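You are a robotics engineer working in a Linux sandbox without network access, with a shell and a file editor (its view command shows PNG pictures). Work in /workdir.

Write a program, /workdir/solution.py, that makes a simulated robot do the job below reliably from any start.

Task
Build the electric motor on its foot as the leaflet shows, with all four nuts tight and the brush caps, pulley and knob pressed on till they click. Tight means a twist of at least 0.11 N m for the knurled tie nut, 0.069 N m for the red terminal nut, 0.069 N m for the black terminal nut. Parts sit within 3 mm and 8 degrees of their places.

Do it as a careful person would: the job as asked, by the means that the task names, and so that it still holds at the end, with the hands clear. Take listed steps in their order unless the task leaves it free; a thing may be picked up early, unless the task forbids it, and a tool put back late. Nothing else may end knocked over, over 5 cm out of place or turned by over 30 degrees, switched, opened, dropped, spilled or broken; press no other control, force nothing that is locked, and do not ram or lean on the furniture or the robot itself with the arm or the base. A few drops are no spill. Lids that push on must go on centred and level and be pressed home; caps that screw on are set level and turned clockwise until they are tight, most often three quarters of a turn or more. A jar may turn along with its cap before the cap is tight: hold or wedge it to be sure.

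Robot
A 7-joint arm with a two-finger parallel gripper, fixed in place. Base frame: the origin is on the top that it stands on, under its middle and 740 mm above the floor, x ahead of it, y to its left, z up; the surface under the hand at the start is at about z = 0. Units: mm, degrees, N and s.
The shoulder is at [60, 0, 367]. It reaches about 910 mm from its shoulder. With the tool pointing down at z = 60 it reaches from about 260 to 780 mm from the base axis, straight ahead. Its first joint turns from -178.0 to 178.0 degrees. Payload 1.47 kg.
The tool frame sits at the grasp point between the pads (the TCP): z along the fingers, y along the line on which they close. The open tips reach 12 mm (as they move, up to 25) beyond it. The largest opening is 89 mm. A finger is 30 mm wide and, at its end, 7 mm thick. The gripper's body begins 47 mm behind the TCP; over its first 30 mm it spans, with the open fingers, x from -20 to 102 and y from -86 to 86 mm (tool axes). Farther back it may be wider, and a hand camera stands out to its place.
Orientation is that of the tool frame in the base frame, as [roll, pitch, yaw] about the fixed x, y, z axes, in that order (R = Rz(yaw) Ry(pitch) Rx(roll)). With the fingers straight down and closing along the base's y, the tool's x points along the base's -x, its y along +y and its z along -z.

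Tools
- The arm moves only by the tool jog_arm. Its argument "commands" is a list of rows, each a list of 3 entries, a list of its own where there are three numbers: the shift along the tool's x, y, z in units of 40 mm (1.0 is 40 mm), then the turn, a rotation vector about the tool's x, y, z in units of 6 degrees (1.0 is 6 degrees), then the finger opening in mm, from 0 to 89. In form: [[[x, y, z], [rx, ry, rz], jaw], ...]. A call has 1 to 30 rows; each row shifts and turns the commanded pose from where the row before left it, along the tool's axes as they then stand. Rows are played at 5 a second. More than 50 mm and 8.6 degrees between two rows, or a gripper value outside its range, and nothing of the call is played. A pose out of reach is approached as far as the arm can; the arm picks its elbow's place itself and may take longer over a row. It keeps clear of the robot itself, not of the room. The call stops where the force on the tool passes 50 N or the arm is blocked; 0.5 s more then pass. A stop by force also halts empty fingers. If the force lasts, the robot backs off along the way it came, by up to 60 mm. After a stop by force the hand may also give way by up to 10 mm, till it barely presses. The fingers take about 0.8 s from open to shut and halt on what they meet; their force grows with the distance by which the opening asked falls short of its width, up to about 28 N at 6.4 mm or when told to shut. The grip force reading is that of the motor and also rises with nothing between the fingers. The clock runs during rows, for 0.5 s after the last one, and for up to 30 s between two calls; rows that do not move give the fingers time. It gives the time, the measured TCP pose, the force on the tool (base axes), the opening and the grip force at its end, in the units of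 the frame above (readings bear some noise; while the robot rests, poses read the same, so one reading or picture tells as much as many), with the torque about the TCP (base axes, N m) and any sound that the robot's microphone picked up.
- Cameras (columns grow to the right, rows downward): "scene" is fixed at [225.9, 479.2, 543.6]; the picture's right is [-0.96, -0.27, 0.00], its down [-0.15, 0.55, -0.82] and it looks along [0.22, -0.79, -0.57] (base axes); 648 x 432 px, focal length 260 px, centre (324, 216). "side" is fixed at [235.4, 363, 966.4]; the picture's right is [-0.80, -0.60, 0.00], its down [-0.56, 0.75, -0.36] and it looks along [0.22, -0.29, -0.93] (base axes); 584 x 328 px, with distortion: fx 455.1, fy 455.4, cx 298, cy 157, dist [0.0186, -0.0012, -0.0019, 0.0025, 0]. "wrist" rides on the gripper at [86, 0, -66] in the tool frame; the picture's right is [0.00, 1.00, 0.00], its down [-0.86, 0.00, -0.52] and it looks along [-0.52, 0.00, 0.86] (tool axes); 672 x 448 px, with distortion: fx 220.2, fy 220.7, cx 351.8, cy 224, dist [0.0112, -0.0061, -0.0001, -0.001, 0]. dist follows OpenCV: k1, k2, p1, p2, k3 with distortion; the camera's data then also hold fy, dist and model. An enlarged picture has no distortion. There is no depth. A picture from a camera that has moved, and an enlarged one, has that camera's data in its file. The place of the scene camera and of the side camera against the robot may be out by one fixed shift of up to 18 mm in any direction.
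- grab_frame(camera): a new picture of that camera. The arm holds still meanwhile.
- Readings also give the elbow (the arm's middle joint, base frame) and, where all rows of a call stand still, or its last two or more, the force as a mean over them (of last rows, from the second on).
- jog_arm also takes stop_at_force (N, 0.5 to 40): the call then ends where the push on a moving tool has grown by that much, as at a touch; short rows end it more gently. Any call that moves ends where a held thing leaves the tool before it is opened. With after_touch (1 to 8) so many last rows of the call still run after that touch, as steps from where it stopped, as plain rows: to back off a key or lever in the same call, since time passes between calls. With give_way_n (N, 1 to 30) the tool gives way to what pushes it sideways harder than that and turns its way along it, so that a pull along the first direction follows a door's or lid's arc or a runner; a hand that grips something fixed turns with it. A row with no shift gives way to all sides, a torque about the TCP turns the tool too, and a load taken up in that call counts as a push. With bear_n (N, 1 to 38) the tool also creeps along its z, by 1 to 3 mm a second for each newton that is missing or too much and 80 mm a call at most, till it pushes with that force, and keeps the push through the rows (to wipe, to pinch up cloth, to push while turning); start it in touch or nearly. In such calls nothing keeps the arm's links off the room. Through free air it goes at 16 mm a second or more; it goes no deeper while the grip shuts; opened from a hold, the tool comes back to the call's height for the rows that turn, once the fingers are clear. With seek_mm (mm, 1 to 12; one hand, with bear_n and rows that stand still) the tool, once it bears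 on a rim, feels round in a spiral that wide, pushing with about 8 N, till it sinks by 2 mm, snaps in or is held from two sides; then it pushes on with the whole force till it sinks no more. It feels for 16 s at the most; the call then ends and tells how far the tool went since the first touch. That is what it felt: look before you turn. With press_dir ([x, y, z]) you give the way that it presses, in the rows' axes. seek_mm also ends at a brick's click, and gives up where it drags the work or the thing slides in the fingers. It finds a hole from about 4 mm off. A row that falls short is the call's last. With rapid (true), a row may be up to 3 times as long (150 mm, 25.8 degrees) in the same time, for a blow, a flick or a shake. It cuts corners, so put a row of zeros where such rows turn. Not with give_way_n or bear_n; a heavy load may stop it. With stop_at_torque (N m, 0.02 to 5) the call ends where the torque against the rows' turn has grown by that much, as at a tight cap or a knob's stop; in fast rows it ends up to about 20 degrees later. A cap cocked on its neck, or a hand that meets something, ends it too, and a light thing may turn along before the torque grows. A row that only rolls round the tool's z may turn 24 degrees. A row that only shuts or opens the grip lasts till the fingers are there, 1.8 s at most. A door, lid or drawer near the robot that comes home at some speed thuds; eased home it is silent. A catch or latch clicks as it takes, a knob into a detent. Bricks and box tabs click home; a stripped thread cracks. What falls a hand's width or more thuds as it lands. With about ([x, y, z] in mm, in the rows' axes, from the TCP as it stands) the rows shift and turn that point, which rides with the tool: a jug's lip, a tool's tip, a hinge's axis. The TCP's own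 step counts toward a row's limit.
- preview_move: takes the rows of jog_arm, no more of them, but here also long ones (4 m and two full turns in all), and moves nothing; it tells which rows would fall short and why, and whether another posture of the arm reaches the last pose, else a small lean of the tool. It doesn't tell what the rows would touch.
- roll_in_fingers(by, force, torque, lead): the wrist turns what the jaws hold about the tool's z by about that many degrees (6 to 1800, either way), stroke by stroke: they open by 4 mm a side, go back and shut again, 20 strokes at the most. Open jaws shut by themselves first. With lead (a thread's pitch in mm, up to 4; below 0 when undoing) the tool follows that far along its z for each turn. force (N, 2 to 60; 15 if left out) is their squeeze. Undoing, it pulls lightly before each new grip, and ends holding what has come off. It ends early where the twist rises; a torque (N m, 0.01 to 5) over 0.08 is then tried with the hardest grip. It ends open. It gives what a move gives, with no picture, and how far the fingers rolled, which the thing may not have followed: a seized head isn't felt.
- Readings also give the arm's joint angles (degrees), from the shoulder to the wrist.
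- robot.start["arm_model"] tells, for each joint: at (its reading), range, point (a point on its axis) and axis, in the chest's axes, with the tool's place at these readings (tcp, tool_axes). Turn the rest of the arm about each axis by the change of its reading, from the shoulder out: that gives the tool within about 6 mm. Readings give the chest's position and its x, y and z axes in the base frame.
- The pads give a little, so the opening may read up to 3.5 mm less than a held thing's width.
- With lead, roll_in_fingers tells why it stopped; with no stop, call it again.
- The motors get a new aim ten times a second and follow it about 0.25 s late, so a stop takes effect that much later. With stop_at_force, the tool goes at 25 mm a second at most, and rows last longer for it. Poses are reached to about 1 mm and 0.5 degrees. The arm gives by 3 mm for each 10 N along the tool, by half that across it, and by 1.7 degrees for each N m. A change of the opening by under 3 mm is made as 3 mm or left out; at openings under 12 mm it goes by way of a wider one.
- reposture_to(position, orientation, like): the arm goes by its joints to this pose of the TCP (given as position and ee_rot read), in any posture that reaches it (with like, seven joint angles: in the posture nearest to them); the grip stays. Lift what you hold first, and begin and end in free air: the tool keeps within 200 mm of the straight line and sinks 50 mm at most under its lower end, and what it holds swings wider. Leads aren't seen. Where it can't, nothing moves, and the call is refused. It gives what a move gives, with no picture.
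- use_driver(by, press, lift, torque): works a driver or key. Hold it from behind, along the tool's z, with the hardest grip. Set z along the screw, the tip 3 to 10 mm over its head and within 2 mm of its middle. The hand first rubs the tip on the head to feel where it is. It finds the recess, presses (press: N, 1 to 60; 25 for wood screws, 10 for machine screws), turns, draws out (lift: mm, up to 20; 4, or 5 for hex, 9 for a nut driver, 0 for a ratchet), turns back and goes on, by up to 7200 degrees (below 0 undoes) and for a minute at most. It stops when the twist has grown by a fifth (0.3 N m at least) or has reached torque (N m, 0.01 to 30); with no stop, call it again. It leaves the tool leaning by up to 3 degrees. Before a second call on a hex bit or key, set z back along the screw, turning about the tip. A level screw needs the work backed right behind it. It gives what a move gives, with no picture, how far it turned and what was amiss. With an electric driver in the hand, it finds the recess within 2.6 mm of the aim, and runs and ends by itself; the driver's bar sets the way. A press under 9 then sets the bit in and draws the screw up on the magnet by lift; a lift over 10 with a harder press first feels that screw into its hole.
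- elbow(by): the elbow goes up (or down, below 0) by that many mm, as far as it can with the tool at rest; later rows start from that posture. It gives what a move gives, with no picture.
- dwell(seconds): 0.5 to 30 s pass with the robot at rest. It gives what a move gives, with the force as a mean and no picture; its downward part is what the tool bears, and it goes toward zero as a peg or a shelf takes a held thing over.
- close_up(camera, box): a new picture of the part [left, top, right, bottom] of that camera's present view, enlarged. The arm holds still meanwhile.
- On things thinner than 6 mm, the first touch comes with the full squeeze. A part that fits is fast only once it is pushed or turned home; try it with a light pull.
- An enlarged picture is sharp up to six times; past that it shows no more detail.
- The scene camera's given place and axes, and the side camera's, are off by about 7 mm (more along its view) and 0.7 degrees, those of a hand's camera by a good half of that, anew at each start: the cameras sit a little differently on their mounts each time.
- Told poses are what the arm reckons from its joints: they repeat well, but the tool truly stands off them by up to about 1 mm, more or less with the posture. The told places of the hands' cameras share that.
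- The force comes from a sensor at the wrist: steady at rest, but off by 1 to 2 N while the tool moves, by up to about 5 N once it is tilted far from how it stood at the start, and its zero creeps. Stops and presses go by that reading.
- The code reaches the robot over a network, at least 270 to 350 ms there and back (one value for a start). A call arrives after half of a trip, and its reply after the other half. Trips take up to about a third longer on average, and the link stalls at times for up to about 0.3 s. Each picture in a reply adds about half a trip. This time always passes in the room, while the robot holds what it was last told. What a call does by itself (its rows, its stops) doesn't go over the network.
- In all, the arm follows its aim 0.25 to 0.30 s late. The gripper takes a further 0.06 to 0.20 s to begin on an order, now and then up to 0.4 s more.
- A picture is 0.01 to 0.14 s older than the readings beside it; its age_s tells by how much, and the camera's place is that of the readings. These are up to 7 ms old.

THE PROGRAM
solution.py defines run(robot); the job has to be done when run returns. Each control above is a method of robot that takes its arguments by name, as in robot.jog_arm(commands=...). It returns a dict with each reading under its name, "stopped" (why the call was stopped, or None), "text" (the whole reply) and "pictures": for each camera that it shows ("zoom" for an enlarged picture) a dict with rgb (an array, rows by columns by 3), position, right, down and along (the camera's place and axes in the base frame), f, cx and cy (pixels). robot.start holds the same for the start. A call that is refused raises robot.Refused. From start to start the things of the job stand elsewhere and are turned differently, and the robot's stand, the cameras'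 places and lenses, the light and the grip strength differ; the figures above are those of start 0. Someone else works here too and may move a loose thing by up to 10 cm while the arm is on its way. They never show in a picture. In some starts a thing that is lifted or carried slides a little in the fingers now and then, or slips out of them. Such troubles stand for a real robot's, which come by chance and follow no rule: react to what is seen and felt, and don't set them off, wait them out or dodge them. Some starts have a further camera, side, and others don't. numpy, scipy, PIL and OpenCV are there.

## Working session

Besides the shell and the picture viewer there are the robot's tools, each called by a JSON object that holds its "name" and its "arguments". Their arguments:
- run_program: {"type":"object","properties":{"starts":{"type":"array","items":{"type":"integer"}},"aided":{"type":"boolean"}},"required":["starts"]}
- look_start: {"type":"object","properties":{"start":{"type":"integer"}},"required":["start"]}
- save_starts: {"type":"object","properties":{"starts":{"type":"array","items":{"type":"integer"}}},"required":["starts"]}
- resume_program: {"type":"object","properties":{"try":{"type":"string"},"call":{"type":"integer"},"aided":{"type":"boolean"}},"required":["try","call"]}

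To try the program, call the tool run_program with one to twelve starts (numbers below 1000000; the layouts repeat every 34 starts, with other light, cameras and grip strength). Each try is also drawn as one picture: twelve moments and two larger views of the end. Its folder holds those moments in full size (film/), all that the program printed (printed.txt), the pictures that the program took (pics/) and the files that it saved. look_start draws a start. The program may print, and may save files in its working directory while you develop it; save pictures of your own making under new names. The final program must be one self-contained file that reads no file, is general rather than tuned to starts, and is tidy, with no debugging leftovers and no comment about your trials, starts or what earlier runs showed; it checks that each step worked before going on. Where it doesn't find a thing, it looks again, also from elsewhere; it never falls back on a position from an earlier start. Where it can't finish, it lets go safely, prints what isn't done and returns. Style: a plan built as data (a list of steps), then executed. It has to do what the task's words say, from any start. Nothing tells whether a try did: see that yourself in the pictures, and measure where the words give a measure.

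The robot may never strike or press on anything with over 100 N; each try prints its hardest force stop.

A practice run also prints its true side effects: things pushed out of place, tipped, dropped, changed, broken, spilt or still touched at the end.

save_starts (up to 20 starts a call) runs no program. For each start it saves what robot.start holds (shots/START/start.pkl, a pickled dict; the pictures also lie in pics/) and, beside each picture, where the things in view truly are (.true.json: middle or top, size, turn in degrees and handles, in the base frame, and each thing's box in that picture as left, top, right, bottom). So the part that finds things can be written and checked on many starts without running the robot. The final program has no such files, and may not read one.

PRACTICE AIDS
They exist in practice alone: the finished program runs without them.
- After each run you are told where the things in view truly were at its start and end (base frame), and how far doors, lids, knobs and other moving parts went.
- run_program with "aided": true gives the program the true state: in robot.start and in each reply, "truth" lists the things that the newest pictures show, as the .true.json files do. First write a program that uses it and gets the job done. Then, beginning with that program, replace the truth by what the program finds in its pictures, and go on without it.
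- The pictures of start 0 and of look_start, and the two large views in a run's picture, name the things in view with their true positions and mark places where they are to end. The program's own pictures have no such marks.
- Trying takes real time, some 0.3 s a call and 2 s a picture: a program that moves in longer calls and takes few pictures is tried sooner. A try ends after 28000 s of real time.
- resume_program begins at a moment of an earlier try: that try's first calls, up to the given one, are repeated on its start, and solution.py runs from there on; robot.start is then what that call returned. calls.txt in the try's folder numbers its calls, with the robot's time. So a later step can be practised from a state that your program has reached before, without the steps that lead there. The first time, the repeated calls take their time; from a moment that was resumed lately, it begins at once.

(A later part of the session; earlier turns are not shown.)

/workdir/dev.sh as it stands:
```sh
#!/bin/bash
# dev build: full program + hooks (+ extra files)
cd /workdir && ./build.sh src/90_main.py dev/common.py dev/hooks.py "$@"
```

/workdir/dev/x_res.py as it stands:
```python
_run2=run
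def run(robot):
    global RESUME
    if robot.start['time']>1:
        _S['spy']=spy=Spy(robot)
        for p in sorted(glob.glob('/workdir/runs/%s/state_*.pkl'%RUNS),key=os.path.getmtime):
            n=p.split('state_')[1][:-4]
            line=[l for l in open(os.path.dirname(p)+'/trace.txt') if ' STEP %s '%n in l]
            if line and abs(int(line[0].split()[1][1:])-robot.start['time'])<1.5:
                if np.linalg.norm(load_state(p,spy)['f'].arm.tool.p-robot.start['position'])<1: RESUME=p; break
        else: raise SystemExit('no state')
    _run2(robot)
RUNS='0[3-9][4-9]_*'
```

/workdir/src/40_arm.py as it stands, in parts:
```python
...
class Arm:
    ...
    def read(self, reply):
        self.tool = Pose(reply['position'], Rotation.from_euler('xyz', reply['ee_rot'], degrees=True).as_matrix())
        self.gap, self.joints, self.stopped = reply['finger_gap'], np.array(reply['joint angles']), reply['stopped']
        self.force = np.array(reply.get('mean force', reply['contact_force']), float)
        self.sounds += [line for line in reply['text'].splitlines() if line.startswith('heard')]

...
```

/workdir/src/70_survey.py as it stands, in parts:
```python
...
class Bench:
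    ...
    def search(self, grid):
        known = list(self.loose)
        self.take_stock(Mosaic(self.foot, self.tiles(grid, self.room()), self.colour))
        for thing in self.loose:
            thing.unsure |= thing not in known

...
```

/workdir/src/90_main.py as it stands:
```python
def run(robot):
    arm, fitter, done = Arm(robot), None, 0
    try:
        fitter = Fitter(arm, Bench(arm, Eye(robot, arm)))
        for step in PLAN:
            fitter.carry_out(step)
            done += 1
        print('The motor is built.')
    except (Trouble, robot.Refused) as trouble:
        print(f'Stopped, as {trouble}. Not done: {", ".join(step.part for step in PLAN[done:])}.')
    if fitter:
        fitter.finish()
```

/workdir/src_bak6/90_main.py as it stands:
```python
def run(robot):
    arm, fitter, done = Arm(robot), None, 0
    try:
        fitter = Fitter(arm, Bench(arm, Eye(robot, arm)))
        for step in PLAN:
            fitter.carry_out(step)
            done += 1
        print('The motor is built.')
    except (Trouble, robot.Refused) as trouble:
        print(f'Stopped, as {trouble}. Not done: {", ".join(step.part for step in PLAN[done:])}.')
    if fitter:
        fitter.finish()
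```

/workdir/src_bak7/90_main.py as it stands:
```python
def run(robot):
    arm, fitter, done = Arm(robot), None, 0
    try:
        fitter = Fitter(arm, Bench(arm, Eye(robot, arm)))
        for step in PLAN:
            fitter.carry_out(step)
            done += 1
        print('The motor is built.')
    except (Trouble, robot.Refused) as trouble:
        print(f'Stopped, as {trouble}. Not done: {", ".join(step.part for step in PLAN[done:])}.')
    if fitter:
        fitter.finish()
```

```bash
cd /workdir && sed -i "s/^RUNS=.*/RUNS='0[3-9]*'/" dev/x_res.py && sed -i "s#            line=\[l for l in open#            if not os.path.exists(os.path.dirname(p)+'/trace.txt'): continue\n            line=[l for l in open#" dev/x_res.py && ./dev.sh dev/x_res.py
```

```text
2344 solution.py
```

{"name": "resume_program", "arguments": {"try": "052_start204", "call": 551}}

```text
start 204: the program ran to its end; ended at 3028 s after 798 calls; force stops 0; side effects: none; picture: runs/053_start204/film.png
truly, at the start (base frame, mm): steel spacer middle [511.0, 187.0, 6.0], turned -116.0 degrees; brass spacer middle [315.0, 92.0, 8.0], turned 31.0 degrees; steel spacer middle [393.0, 292.0, 6.0], turned 119.0 degrees; brass spacer middle [784.0, 182.0, 8.0], turned 110.0 degrees; field core middle [627.0, 214.0, 9.0], turned -136.0 degrees; field coil middle [453.0, 221.0, 22.0], turned -155.0 degrees; motor armature middle [602.0, 372.0, 43.0], turned 165.0 degrees; brush plate middle [425.0, -96.0, 15.0], turned -143.0 degrees; copper switch wheel middle [635.0, 82.0, 6.0], turned 75.0 degrees; knurled tie nut middle [515.0, -57.0, 5.0], turned -95.0 degrees; knurled tie nut middle [343.0, -189.0, 5.0], turned -62.0 degrees; brush cap middle [370.0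, -12.0, 8.0], turned 119.0 degrees; brush cap middle [151.0, -48.0, 8.0], turned -77.0 degrees; teal motor pulley middle [356.0, 206.0, 7.0], turned 145.0 degrees; cream switch knob middle [388.0, 243.0, 7.0], turned 17.0 degrees; red terminal nut middle [336.0, 53.0, 6.0], turned 26.0 degrees
truly, at the end (base frame, mm): steel spacer middle [523.0, 102.0, 20.0], turned -147.0 degrees; brass spacer middle [523.0, 103.0, 52.0], turned 21.0 degrees; steel spacer middle [464.0, 43.0, 20.0], turned 79.0 degrees; brass spacer middle [463.0, 43.0, 52.0], turned 100.0 degrees; field core middle [502.0, 64.0, 35.0], turned -135.0 degrees; field coil middle [522.0, 44.0, 36.0], turned 45.0 degrees; motor armature middle [493.0, 73.0, 59.0], turned 134.0 degrees; brush plate middle [493.0, 73.0, 65.0], turned -135.0 degrees; copper switch wheel middle [423.0, 76.0, 23.0], turned 85.0 degrees; knurled tie nut middle [463.0, 43.0, 68.0], turned -119.0 degrees; knurled tie nut middle [523.0, 102.0, 68.0], turned -28.0 degrees; brush cap middle [502.0, 64.0, 74.0], turned 99.0 degrees; brush cap middle [483.0, 82.0, 74.0], turned -106.0 degrees; teal motor pulley middle [493.0, 73.0, 99.0], turned 115.0 degrees; cream switch knob middle [422.0, 76.0, 36.0], turned -3.0 degrees; red terminal nut middle [497.0, 151.0, 25.0], turned 78.0 degrees
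```

```bash
cd /workdir; grep -E "TROUBLE|EXAMINE|SLIDE|grip none|PARK|stock" runs/053_start204/trace.txt | cut -c1-230
```

```text
#563 t1222   EXAMINE tie nut False o003 views 3 clarity 0.16 at [409.24 -53.04   9.52] lean 90.0 was [409.24 -53.04   9.52] 90.0 paint 0.66
#579 t1250 stock missing [] low [('brush block', [-189.0, 104.0, 0.0], 0), ('spare block', [-310.0, 40.0, 0.0], 0), ('tie nut', [398.0, 72.0, 0.0], 0), ('switch wheel', [198.0, 62.0, 13.0], 137)]
#591 t1276   EXAMINE tie nut False o006 views 3 clarity 0.15 at [398.49  71.75   0.  ] lean 0.0 was [398.49  71.75   0.  ] 0.0 paint 0.28
#671 t1387 stock missing [] low [('brush block', [-189.0, 104.0, 0.0], 0), ('spare block', [-310.0, 40.0, 0.0], 0), ('switch wheel', [198.0, 62.0, 13.0], 137)]
#683 t1411   EXAMINE tie nut True o009 views 3 clarity 0.78 at [ 76.36 107.23   0.  ] lean 0.0 was [ 76.31 107.05   0.  ] 0.0 paint 0.7
#1181 t2731   EXAMINE switch wheel False o050 views 3 clarity 0.14 at [198.12  61.73  13.28] lean 137.0 was [198.12  61.73  13.28] 137.0 paint 0.44
#1197 t2763 stock missing [] low [('brush block', [-189.0, 104.0, 0.0], 0), ('spare block', [-310.0, 40.0, 0.0], 0), ('switch wheel', [354.0, 101.0, 12.0], 180)]
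#1209 t2790   EXAMINE switch wheel False o053 views 3 clarity 0.11 at [354.42 101.23  12.  ] lean 180.0 was [354.42 101.23  12.  ] 180.0 paint 0.11
#1289 t2910 stock missing [] low [('brush block', [-189.0, 104.0, 0.0], 0), ('spare block', [-310.0, 40.0, 0.0], 0)]
#1301 t2935   EXAMINE switch wheel True o056 views 3 clarity 0.58 at [-107.     94.19    0.  ] lean 0.0 was [-106.79   93.68    0.  ] 0.0 paint 0.57
```

{"name": "save_starts", "arguments": {"starts": [1000,1001,1002,1003,1004,1005,1006,1007,1008,1009,1010,1011,1012,1013,1014,1015,1016,1017,1018,1019]}}

```text
shots/1000: start.pkl, pics/000_scene.true.json, pics/000_wrist.true.json, pics/000_side.true.json
shots/1001: start.pkl, pics/000_scene.true.json, pics/000_wrist.true.json, pics/000_side.true.json
shots/1002: start.pkl, pics/000_scene.true.json, pics/000_wrist.true.json, pics/000_side.true.json
shots/1003: start.pkl, pics/000_scene.true.json, pics/000_wrist.true.json, pics/000_side.true.json
shots/1004: start.pkl, pics/000_scene.true.json, pics/000_wrist.true.json, pics/000_side.true.json
shots/1005: start.pkl, pics/000_scene.true.json, pics/000_wrist.true.json, pics/000_side.true.json
shots/1006: start.pkl, pics/000_scene.true.json, pics/000_wrist.true.json, pics/000_side.true.json
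shots/1007: start.pkl, pics/000_scene.true.json, pics/000_wrist.true.json, pics/000_side.true.json
shots/1008: start.pkl, pics/000_scene.true.json, pics/000_wrist.true.json, pics/000_side.true.json
shots/1009: start.pkl, pics/000_scene.true.json, pics/000_wrist.true.json, pics/000_side.true.json
shots/1010: start.pkl, pics/000_scene.true.json, pics/000_wrist.true.json, pics/000_side.true.json
shots/1011: start.pkl, pics/000_scene.true.json, pics/000_wrist.true.json, pics/000_side.true.json
shots/1012: start.pkl, pics/000_scene.true.json, pics/000_wrist.true.json, pics/000_side.true.json
shots/1013: start.pkl, pics/000_scene.true.json, pics/000_wrist.true.json, pics/000_side.true.json
shots/1014: start.pkl, pics/000_scene.true.json, pics/000_wrist.true.json, pics/000_side.true.json
shots/1015: start.pkl, pics/000_scene.true.json, pics/000_wrist.true.json, pics/000_side.true.json
shots/1016: start.pkl, pics/000_scene.true.json, pics/000_wrist.true.json, pics/000_side.true.json
shots/1017: start.pkl, pics/000_scene.true.json, pics/000_wrist.true.json, pics/000_side.true.json
shots/1018: start.pkl, pics/000_scene.true.json, pics/000_wrist.true.json, pics/000_side.true.json
shots/1019: start.pkl, pics/000_scene.true.json, pics/000_wrist.true.json, pics/000_side.true.json
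```

```bash
cd /workdir; ls runs/052_start204/pics | head -5; python3 - <<'P'
import glob,re,collections,numpy as np
F=collections.defaultdict(list)
for p in glob.glob('/workdir/runs/0[3-5]*/trace.txt'):
    run=p.split('/')[-2]
    if run[:3] not in ('039','046','051','052','034','033'): continue
    L=open(p).read().splitlines(); kind=None; n=0
    for i,l in enumerate(L):
        m=re.search(r'STEP \d+ (.*) sounds',l)
        if m: kind=m.group(1)
        if '  grip ' in l: n=0
        m=re.search(r'fit pick \S+ sup ([\d.]+)',l)
        if m:
            n+=1
            if n==1 and not (i+1<len(L) and 'not where it was' in L[i+1]): F['pick',kind].append((float(m.group(1)),run))
        m=re.search(r'gauge (check|carry) (.*) o\d+ rise (\S+) clarity ([\d.]+)',l)
        if m and abs(float(m.group(3)))<2: F[m.group(1),kind].append((float(m.group(4)),run))
        m=re.search(r'EXAMINE (.*) True .* clarity ([\d.]+)',l)
        if m: F['exam',m.group(1)].append((float(m.group(2)),run))
for w in ('pick','check','exam'):
    print(w,'; '.join('%s %.2f/%.2f/%.2f'%(k[1],*np.percentile([x for x,_ in v],[0,5,50])) for k,v in sorted(F.items()) if k[0]==w))
P
```

```text
000_scene.json
000_scene.png
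000_side.json
000_side.png
000_wrist.json
pick armature 0.55/0.70/0.90; black nut 0.60/0.61/0.68; brass spacer 0.62/0.66/0.70; brush cap 0.67/0.79/0.92; brush plate 0.64/0.66/0.95; carbon brush 0.60/0.66/0.81; field coil 0.56/0.70/0.85; field core 0.74/0.77/0.90; pulley 0.65/0.68/0.77; red nut 0.62/0.64/0.68; steel spacer 0.39/0.50/0.60; switch knob 0.76/0.76/0.90; switch wheel 0.44/0.46/0.54; tie nut 0.62/0.65/0.73
check armature 0.58/0.74/0.77; black nut 0.51/0.61/0.69; brass spacer 0.64/0.68/0.80; brush cap 0.52/0.64/0.78; brush plate 0.60/0.67/0.74; carbon brush 0.41/0.49/0.67; field coil 0.56/0.62/0.74; field core 0.66/0.71/0.76; pulley 0.64/0.65/0.69; red nut 0.53/0.61/0.67; steel spacer 0.67/0.77/0.85; switch knob 0.62/0.64/0.71; switch wheel 0.45/0.50/0.56; tie nut 0.62/0.64/0.75
exam armature 0.58/0.59/0.66; black nut 0.66/0.66/0.66; brass spacer 0.55/0.56/0.75; brush cap 0.68/0.72/0.79; brush plate 0.50/0.50/0.58; carbon brush 0.56/0.59/0.66; field coil 0.70/0.72/0.80; field core 0.71/0.71/0.73; pulley 0.68/0.68/0.69; red nut 0.66/0.67/0.78; steel spacer 0.34/0.45/0.68; switch knob 0.53/0.53/0.57; switch wheel 0.53/0.53/0.57; tie nut 0.61/0.73/0.78
```

```bash
cd /workdir && grep -h -B1 "not where it was" runs/0[3-5]*/trace.txt | grep "fit pick" | sed 's/.*sup //' | cut -d' ' -f1 | sort -n | tr '\n' ' '; echo; grep -E "fit pick \S+ sup 0\.(3[0-9]*|4[0-5]*) " runs/0[345]*/trace.txt | cut -c6-120 | head -30; echo; grep -E "EXAMINE .* clarity 0\.(2[5-9]|3|4[0-9]|4 )" runs/0[345]*/trace.txt | grep -v "^runs/03[0-3]" | cut -c6-190 | head -30
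```

```text
0.0 0.0 0.0 0.0 0.0 0.02 0.02 0.02 0.02 0.02 0.03 0.05 0.05 0.06 0.06 0.08 0.1 0.1 0.1 0.1 0.11 0.12 0.12 0.14 0.33 
033_start87/trace.txt:#98 t154   fit pick o001 sup 0.44 n 115 d [-0.4  -0.57  0.  ] [0. 0. 0.]
033_start88/trace.txt:#246 t439   fit pick o019 sup 0.39 n 147 d [ 0.25 -0.22  0.  ] [ 0.    0.   -0.24]
034_start122/trace.txt:#306 t577   fit pick o041 sup 0.38 n 24 d [ 0.23 -0.34  0.  ] [0.   0.   0.09]
040_start138/trace.txt:#2053 t3842   fit pick o226 sup 0.35 n 15 d [ 0.39 -0.07  0.  ] [0. 0. 0.]
040_start138/trace.txt:#3250 t5878   fit pick o296 sup 0.44 n 42 d [-0.23  0.02  0.  ] [0. 0. 0.]
040_start138/trace.txt:#3292 t5966   fit pick o301 sup 0.37 n 14 d [ 0.06 -0.19  0.  ] [0. 0. 0.]
040_start153/trace.txt:#425 t780   fit pick o044 sup 0.33 n 145 d [ 0.6  -0.01  0.  ] [0.   0.   2.29]
046_start179/trace.txt:#423 t915   fit pick o053 sup 0.42 n 353 d [-0.17  0.07  0.  ] [-0.    0.   -0.09]
046_start180/trace.txt:#919 t2347   fit pick o085 sup 0.45 n 272 d [ 0.85 -0.22  0.  ] [0. 0. 0.]
046_start181/trace.txt:#1510 t3806   fit pick o165 sup 0.44 n 382 d [-0.1   0.27  0.  ] [-0.   -0.    0.56]
046_start182/trace.txt:#883 t2155   fit pick o082 sup 0.45 n 272 d [ 0.81 -0.51  0.  ] [0. 0. 0.]
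051_start192/trace.txt:#903 t2206   fit pick o081 sup 0.44 n 205 d [-0.07  0.08  0.  ] [0. 0. 0.]
051_start195/trace.txt:#936 t2471   fit pick o088 sup 0.45 n 297 d [-0.08  0.12  0.  ] [0. 0. 0.]
051_start196/trace.txt:#489 t1195   fit pick o049 sup 0.39 n 36 d [-0.69  0.51  0.  ] [0. 0. 0.]

038_start97/trace.txt:#1284 t2514   EXAMINE carbon brush True o018 views 3 clarity 0.42 at [14.57 51.29 10.17] lean 0.0 was [19.76 57.32 38.  ] 180.0 paint 0.19
038_start97/trace.txt:#1628 t3021   EXAMINE carbon brush True o021 views 3 clarity 0.48 at [25.95 59.54 36.41] lean 180.0 was [29.53 58.11 38.  ] 180.0 paint 0.43
040_start138/trace.txt:#158 t282   EXAMINE steel spacer False o009 views 3 clarity 0.26 at [-122.19  154.63   24.82] lean 90.0 was [-122.19  154.63   24.82] 90.0 paint 0.79
040_start138/trace.txt:#270 t503   EXAMINE steel spacer False o021 views 3 clarity 0.32 at [85.97 10.64  6.82] lean 90.0 was [85.97 10.64  6.82] 90.0 paint 0.68
040_start138/trace.txt:#354 t670   EXAMINE steel spacer False o030 views 3 clarity 0.26 at [-85.98  11.37   6.82] lean 90.0 was [-85.98  11.37   6.82] 90.0 paint 0.75
040_start138/trace.txt:#496 t946   EXAMINE steel spacer True o045 views 3 clarity 0.44 at [-232.71  -15.15   10.07] lean 90.0 was [-228.94  -11.84    6.82] 90.0 paint 0.07
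040_start138/trace.txt:#2007 t3735   EXAMINE switch wheel True o220 views 3 clarity 0.45 at [130.77 -72.01  12.  ] lean 180.0 was [131.19 -72.85   0.  ] 0.0 paint 0.76
040_start138/trace.txt:#2043 t3812   EXAMINE switch wheel True o224 views 3 clarity 0.44 at [131.39 -72.43  12.68] lean 173.43 was [131.04 -72.45  12.  ] 180.0 paint 0.74
040_start138/trace.txt:#2735 t4990   EXAMINE switch wheel True o266 views 3 clarity 0.43 at [   8.8  -134.98   12.  ] lean 180.0 was [  13.48 -133.19    0.  ] 0.0 paint 0.74
040_start138/trace.txt:#2771 t5063   EXAMINE switch wheel True o270 views 3 clarity 0.43 at [   9.21 -137.02   13.12] lean 168.38 was [   8.6  -135.61   12.  ] 180.0 paint 0.75
040_start138/trace.txt:#3246 t5860   EXAMINE switch wheel True o295 views 3 clarity 0.44 at [   5.22 -139.85   12.  ] lean 180.0 was [   5.15 -134.86    0.  ] 0.0 paint 0.7
040_start138/trace.txt:#3282 t5936   EXAMINE switch wheel True o299 views 3 clarity 0.43 at [   6.92 -143.27   12.35] lean 176.84 was [   5.05 -140.     12.  ] 180.0 paint 0.73
040_start138/trace.txt:#3479 t6290   EXAMINE switch wheel True o314 views 3 clarity 0.43 at [   3.   -139.51   12.  ] lean 180.0 was [   3.22 -138.76    0.  ] 0.0 paint 0.75
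040_start138/trace.txt:#3515 t6367   EXAMINE switch wheel True o318 views 3 clarity 0.42 at [   2.64 -139.6    12.7 ] lean 173.27 was [   2.24 -139.46   12.  ] 180.0 paint 0.73
040_start138/trace.txt:#3551 t6445   EXAMINE switch wheel True o322 views 3 clarity 0.43 at [   3.27 -139.26   12.32] lean 177.15 was [   2.6 -139.6   12.7] 173.27 paint 0.77
040_start141/trace.txt:#272 t513   EXAMINE steel spacer False o023 views 3 clarity 0.31 at [-86.79  10.87   6.82] lean 90.0 was [-86.79  10.87   6.82] 90.0 paint 0.73
040_start141/trace.txt:#412 t792   EXAMINE steel spacer False o038 views 3 clarity 0.31 at [84.5   9.59  6.82] lean 90.0 was [84.5   9.59  6.82] 90.0 paint 0.62
040_start141/trace.txt:#728 t1441   EXAMINE steel spacer True o074 views 3 clarity 0.49 at [ 64.92 117.34   6.82] lean 90.0 was [ 65.75 118.46   6.82] 90.0 paint 0.88
040_start141/trace.txt:#1161 t2291   EXAMINE carbon brush True o143 views 3 clarity 0.45 at [-1.14 27.37 60.22] lean 79.11 was [-1.08 12.63 60.  ] 0.14 paint 0.04
040_start144/trace.txt:#978 t1952   EXAMINE armature False o111 views 3 clarity 0.27 at [-20.77   4.61  61.92] lean 90.0 was [-20.77   4.61  61.92] 90.0 paint 0.64
040_start144/trace.txt:#1148 t2332   EXAMINE armature True o129 views 3 clarity 0.44 at [22.9  76.1  15.06] lean 78.09 was [21.52 70.16 17.92] 90.0 paint 0.61
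040_start144/trace.txt:#1348 t2787   EXAMINE armature True o150 views 3 clarity 0.42 at [25.01 72.22 16.78] lean 84.91 was [23.27 68.79 17.92] 90.0 paint 0.65
040_start144/trace.txt:#1378 t2855   EXAMINE armature False o153 views 3 clarity 0.41 at [25.01 72.22 16.78] lean 84.91 was [25.01 72.22 16.78] 84.91 paint 0.58
040_start144/trace.txt:#1574 t3294   EXAMINE armature False o174 views 3 clarity 0.25 at [182.1  165.45  17.92] lean 90.0 was [182.1  165.45  17.92] 90.0 paint 0.57
040_start144/trace.txt:#1970 t4153   EXAMINE armature False o216 views 3 clarity 0.26 at [-16.53  15.95  61.92] lean 90.0 was [-16.53  15.95  61.92] 90.0 paint 0.58
040_start147/trace.txt:#218 t376   EXAMINE steel spacer True o018 views 3 clarity 0.44 at [-339.58  154.45    6.82] lean 90.0 was [-338.47  165.75    6.82] 90.0 paint 0.92
040_start150/trace.txt:#215 t361   EXAMINE steel spacer False o016 views 3 clarity 0.29 at [-87.05  11.79   6.82] lean 90.0 was [-87.05  11.79   6.82] 90.0 paint 0.84
040_start150/trace.txt:#327 t571   EXAMINE steel spacer False o028 views 3 clarity 0.3 at [84.55 10.82  6.82] lean 90.0 was [84.55 10.82  6.82] 90.0 paint 0.58
040_start150/trace.txt:#413 t737   EXAMINE steel spacer False o037 views 3 clarity 0.27 at [-84.03   8.11   6.82] lean 90.0 was [-84.03   8.11   6.82] 90.0 paint 0.64
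040_start150/trace.txt:#1999 t3691   EXAMINE red nut True o271 views 3 clarity 0.46 at [ -4.8  -59.05  19.8 ] lean 77.37 was [ -5.87 -63.52  23.22] 90.0 paint 0.09
```

{"name": "save_starts", "arguments": {"starts": [1020,1021,1022,1023,1024,1025,1026,1027,1028,1029,1030,1031,1032,1033,1034,1035,1036,1037,1038,1039]}}

```text
shots/1020: start.pkl, pics/000_scene.true.json, pics/000_wrist.true.json, pics/000_side.true.json
shots/1021: start.pkl, pics/000_scene.true.json, pics/000_wrist.true.json, pics/000_side.true.json
shots/1022: start.pkl, pics/000_scene.true.json, pics/000_wrist.true.json, pics/000_side.true.json
shots/1023: start.pkl, pics/000_scene.true.json, pics/000_wrist.true.json, pics/000_side.true.json
shots/1024: start.pkl, pics/000_scene.true.json, pics/000_wrist.true.json, pics/000_side.true.json
shots/1025: start.pkl, pics/000_scene.true.json, pics/000_wrist.true.json, pics/000_side.true.json
shots/1026: start.pkl, pics/000_scene.true.json, pics/000_wrist.true.json, pics/000_side.true.json
shots/1027: start.pkl, pics/000_scene.true.json, pics/000_wrist.true.json, pics/000_side.true.json
shots/1028: start.pkl, pics/000_scene.true.json, pics/000_wrist.true.json, pics/000_side.true.json
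shots/1029: start.pkl, pics/000_scene.true.json, pics/000_wrist.true.json, pics/000_side.true.json
shots/1030: start.pkl, pics/000_scene.true.json, pics/000_wrist.true.json, pics/000_side.true.json
shots/1031: start.pkl, pics/000_scene.true.json, pics/000_wrist.true.json, pics/000_side.true.json
shots/1032: start.pkl, pics/000_scene.true.json, pics/000_wrist.true.json, pics/000_side.true.json
shots/1033: start.pkl, pics/000_scene.true.json, pics/000_wrist.true.json, pics/000_side.true.json
shots/1034: start.pkl, pics/000_scene.true.json, pics/000_wrist.true.json, pics/000_side.true.json
shots/1035: start.pkl, pics/000_scene.true.json, pics/000_wrist.true.json, pics/000_side.true.json
shots/1036: start.pkl, pics/000_scene.true.json, pics/000_wrist.true.json, pics/000_side.true.json
shots/1037: start.pkl, pics/000_scene.true.json, pics/000_wrist.true.json, pics/000_side.true.json
shots/1038: start.pkl, pics/000_scene.true.json, pics/000_wrist.true.json, pics/000_side.true.json
shots/1039: start.pkl, pics/000_scene.true.json, pics/000_wrist.true.json, pics/000_side.true.json
```

{"name": "save_starts", "arguments": {"starts": [1040,1041,1042,1043,1044,1045,1046,1047,1048,1049,1050,1051,1052,1053,1054,1055,1056,1057,1058,1059]}}

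```text
shots/1040: start.pkl, pics/000_scene.true.json, pics/000_wrist.true.json, pics/000_side.true.json
shots/1041: start.pkl, pics/000_scene.true.json, pics/000_wrist.true.json, pics/000_side.true.json
shots/1042: start.pkl, pics/000_scene.true.json, pics/000_wrist.true.json, pics/000_side.true.json
shots/1043: start.pkl, pics/000_scene.true.json, pics/000_wrist.true.json, pics/000_side.true.json
shots/1044: start.pkl, pics/000_scene.true.json, pics/000_wrist.true.json, pics/000_side.true.json
shots/1045: start.pkl, pics/000_scene.true.json, pics/000_wrist.true.json, pics/000_side.true.json
shots/1046: start.pkl, pics/000_scene.true.json, pics/000_wrist.true.json, pics/000_side.true.json
shots/1047: start.pkl, pics/000_scene.true.json, pics/000_wrist.true.json, pics/000_side.true.json
shots/1048: start.pkl, pics/000_scene.true.json, pics/000_wrist.true.json, pics/000_side.true.json
shots/1049: start.pkl, pics/000_scene.true.json, pics/000_wrist.true.json, pics/000_side.true.json
shots/1050: start.pkl, pics/000_scene.true.json, pics/000_wrist.true.json, pics/000_side.true.json
shots/1051: start.pkl, pics/000_scene.true.json, pics/000_wrist.true.json, pics/000_side.true.json
shots/1052: start.pkl, pics/000_scene.true.json, pics/000_wrist.true.json, pics/000_side.true.json
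shots/1053: start.pkl, pics/000_scene.true.json, pics/000_wrist.true.json, pics/000_side.true.json
shots/1054: start.pkl, pics/000_scene.true.json, pics/000_wrist.true.json, pics/000_side.true.json
shots/1055: start.pkl, pics/000_scene.true.json, pics/000_wrist.true.json, pics/000_side.true.json
shots/1056: start.pkl, pics/000_scene.true.json, pics/000_wrist.true.json, pics/000_side.true.json
shots/1057: start.pkl, pics/000_scene.true.json, pics/000_wrist.true.json, pics/000_side.true.json
shots/1058: start.pkl, pics/000_scene.true.json, pics/000_wrist.true.json, pics/000_side.true.json
shots/1059: start.pkl, pics/000_scene.true.json, pics/000_wrist.true.json, pics/000_side.true.json
```

{"name": "save_starts", "arguments": {"starts": [1060,1061,1062,1063,1064,1065,1066,1067,1068,1069,1070,1071,1072,1073,1074,1075,1076,1077,1078,1079]}}

```text
shots/1060: start.pkl, pics/000_scene.true.json, pics/000_wrist.true.json, pics/000_side.true.json
shots/1061: start.pkl, pics/000_scene.true.json, pics/000_wrist.true.json, pics/000_side.true.json
shots/1062: start.pkl, pics/000_scene.true.json, pics/000_wrist.true.json, pics/000_side.true.json
shots/1063: start.pkl, pics/000_scene.true.json, pics/000_wrist.true.json, pics/000_side.true.json
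shots/1064: start.pkl, pics/000_scene.true.json, pics/000_wrist.true.json, pics/000_side.true.json
shots/1065: start.pkl, pics/000_scene.true.json, pics/000_wrist.true.json, pics/000_side.true.json
shots/1066: start.pkl, pics/000_scene.true.json, pics/000_wrist.true.json, pics/000_side.true.json
shots/1067: start.pkl, pics/000_scene.true.json, pics/000_wrist.true.json, pics/000_side.true.json
shots/1068: start.pkl, pics/000_scene.true.json, pics/000_wrist.true.json, pics/000_side.true.json
shots/1069: start.pkl, pics/000_scene.true.json, pics/000_wrist.true.json, pics/000_side.true.json
shots/1070: start.pkl, pics/000_scene.true.json, pics/000_wrist.true.json, pics/000_side.true.json
shots/1071: start.pkl, pics/000_scene.true.json, pics/000_wrist.true.json, pics/000_side.true.json
shots/1072: start.pkl, pics/000_scene.true.json, pics/000_wrist.true.json, pics/000_side.true.json
shots/1073: start.pkl, pics/000_scene.true.json, pics/000_wrist.true.json, pics/000_side.true.json
shots/1074: start.pkl, pics/000_scene.true.json, pics/000_wrist.true.json, pics/000_side.true.json
shots/1075: start.pkl, pics/000_scene.true.json, pics/000_wrist.true.json, pics/000_side.true.json
shots/1076: start.pkl, pics/000_scene.true.json, pics/000_wrist.true.json, pics/000_side.true.json
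shots/1077: start.pkl, pics/000_scene.true.json, pics/000_wrist.true.json, pics/000_side.true.json
shots/1078: start.pkl, pics/000_scene.true.json, pics/000_wrist.true.json, pics/000_side.true.json
shots/1079: start.pkl, pics/000_scene.true.json, pics/000_wrist.true.json, pics/000_side.true.json
```

{"name": "save_starts", "arguments": {"starts": [1080,1081,1082,1083,1084,1085,1086,1087,1088,1089,1090,1091,1092,1093,1094,1095,1096,1097,1098,1099]}}

```text
shots/1080: start.pkl, pics/000_scene.true.json, pics/000_wrist.true.json, pics/000_side.true.json
shots/1081: start.pkl, pics/000_scene.true.json, pics/000_wrist.true.json, pics/000_side.true.json
shots/1082: start.pkl, pics/000_scene.true.json, pics/000_wrist.true.json, pics/000_side.true.json
shots/1083: start.pkl, pics/000_scene.true.json, pics/000_wrist.true.json, pics/000_side.true.json
shots/1084: start.pkl, pics/000_scene.true.json, pics/000_wrist.true.json, pics/000_side.true.json
shots/1085: start.pkl, pics/000_scene.true.json, pics/000_wrist.true.json, pics/000_side.true.json
shots/1086: start.pkl, pics/000_scene.true.json, pics/000_wrist.true.json, pics/000_side.true.json
shots/1087: start.pkl, pics/000_scene.true.json, pics/000_wrist.true.json, pics/000_side.true.json
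shots/1088: start.pkl, pics/000_scene.true.json, pics/000_wrist.true.json, pics/000_side.true.json
shots/1089: start.pkl, pics/000_scene.true.json, pics/000_wrist.true.json, pics/000_side.true.json
shots/1090: start.pkl, pics/000_scene.true.json, pics/000_wrist.true.json, pics/000_side.true.json
shots/1091: start.pkl, pics/000_scene.true.json, pics/000_wrist.true.json, pics/000_side.true.json
shots/1092: start.pkl, pics/000_scene.true.json, pics/000_wrist.true.json, pics/000_side.true.json
shots/1093: start.pkl, pics/000_scene.true.json, pics/000_wrist.true.json, pics/000_side.true.json
shots/1094: start.pkl, pics/000_scene.true.json, pics/000_wrist.true.json, pics/000_side.true.json
shots/1095: start.pkl, pics/000_scene.true.json, pics/000_wrist.true.json, pics/000_side.true.json
shots/1096: start.pkl, pics/000_scene.true.json, pics/000_wrist.true.json, pics/000_side.true.json
shots/1097: start.pkl, pics/000_scene.true.json, pics/000_wrist.true.json, pics/000_side.true.json
shots/1098: start.pkl, pics/000_scene.true.json, pics/000_wrist.true.json, pics/000_side.true.json
shots/1099: start.pkl, pics/000_scene.true.json, pics/000_wrist.true.json, pics/000_side.true.json
```

```bash
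cd /workdir && ls && wc -l src/* && grep -n "support <" src/*.py && ls shots | wc -l
```

```text
__pycache__
build.sh
dev
dev.sh
mont.py
old
pics
runs
shots
solution.py
solution_041.py
solution_050.py
src
src_bak1
src_bak2
src_bak3
src_bak4
src_bak5
src_bak6
src_bak7
start0
v
    11 src/00_head.py
   227 src/10_geometry.py
    76 src/20_shapes.py
    51 src/25_plan.py
   163 src/30_view.py
   220 src/40_arm.py
    39 src/45_eye.py
   103 src/50_foot.py
   126 src/60_room.py
   282 src/65_find.py
   302 src/70_survey.py
   272 src/75_grasp.py
   304 src/80_fitter.py
    12 src/90_main.py
  2188 total
src/80_fitter.py:82:        if fit.support < 0.35:
134
```

```bash
cd /workdir && cat build.sh dev.sh && ls shots/1000 shots/1000/pics
```

```text
#!/bin/bash
# usage: build.sh [extra files appended instead of src/9*]
cd /workdir
if [ $# -eq 0 ]; then files="src/[0-9]*.py"; else files="src/[0-8]*.py $*"; fi
python3 - $files <<'P'
import sys
open('/workdir/solution.py','w').write('\n\n'.join(open(f).read().strip('\n')+'\n' for f in sys.argv[1:]))
P
python3 -m py_compile solution.py && wc -l solution.py
#!/bin/bash
# dev build: full program + hooks (+ extra files)
cd /workdir && ./build.sh src/90_main.py dev/common.py dev/hooks.py "$@"
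shots/1000:
pics
start.pkl

shots/1000/pics:
000_scene.json
000_scene.png
000_scene.true.json
000_side.json
000_side.png
000_side.true.json
000_wrist.json
000_wrist.png
000_wrist.true.json
```

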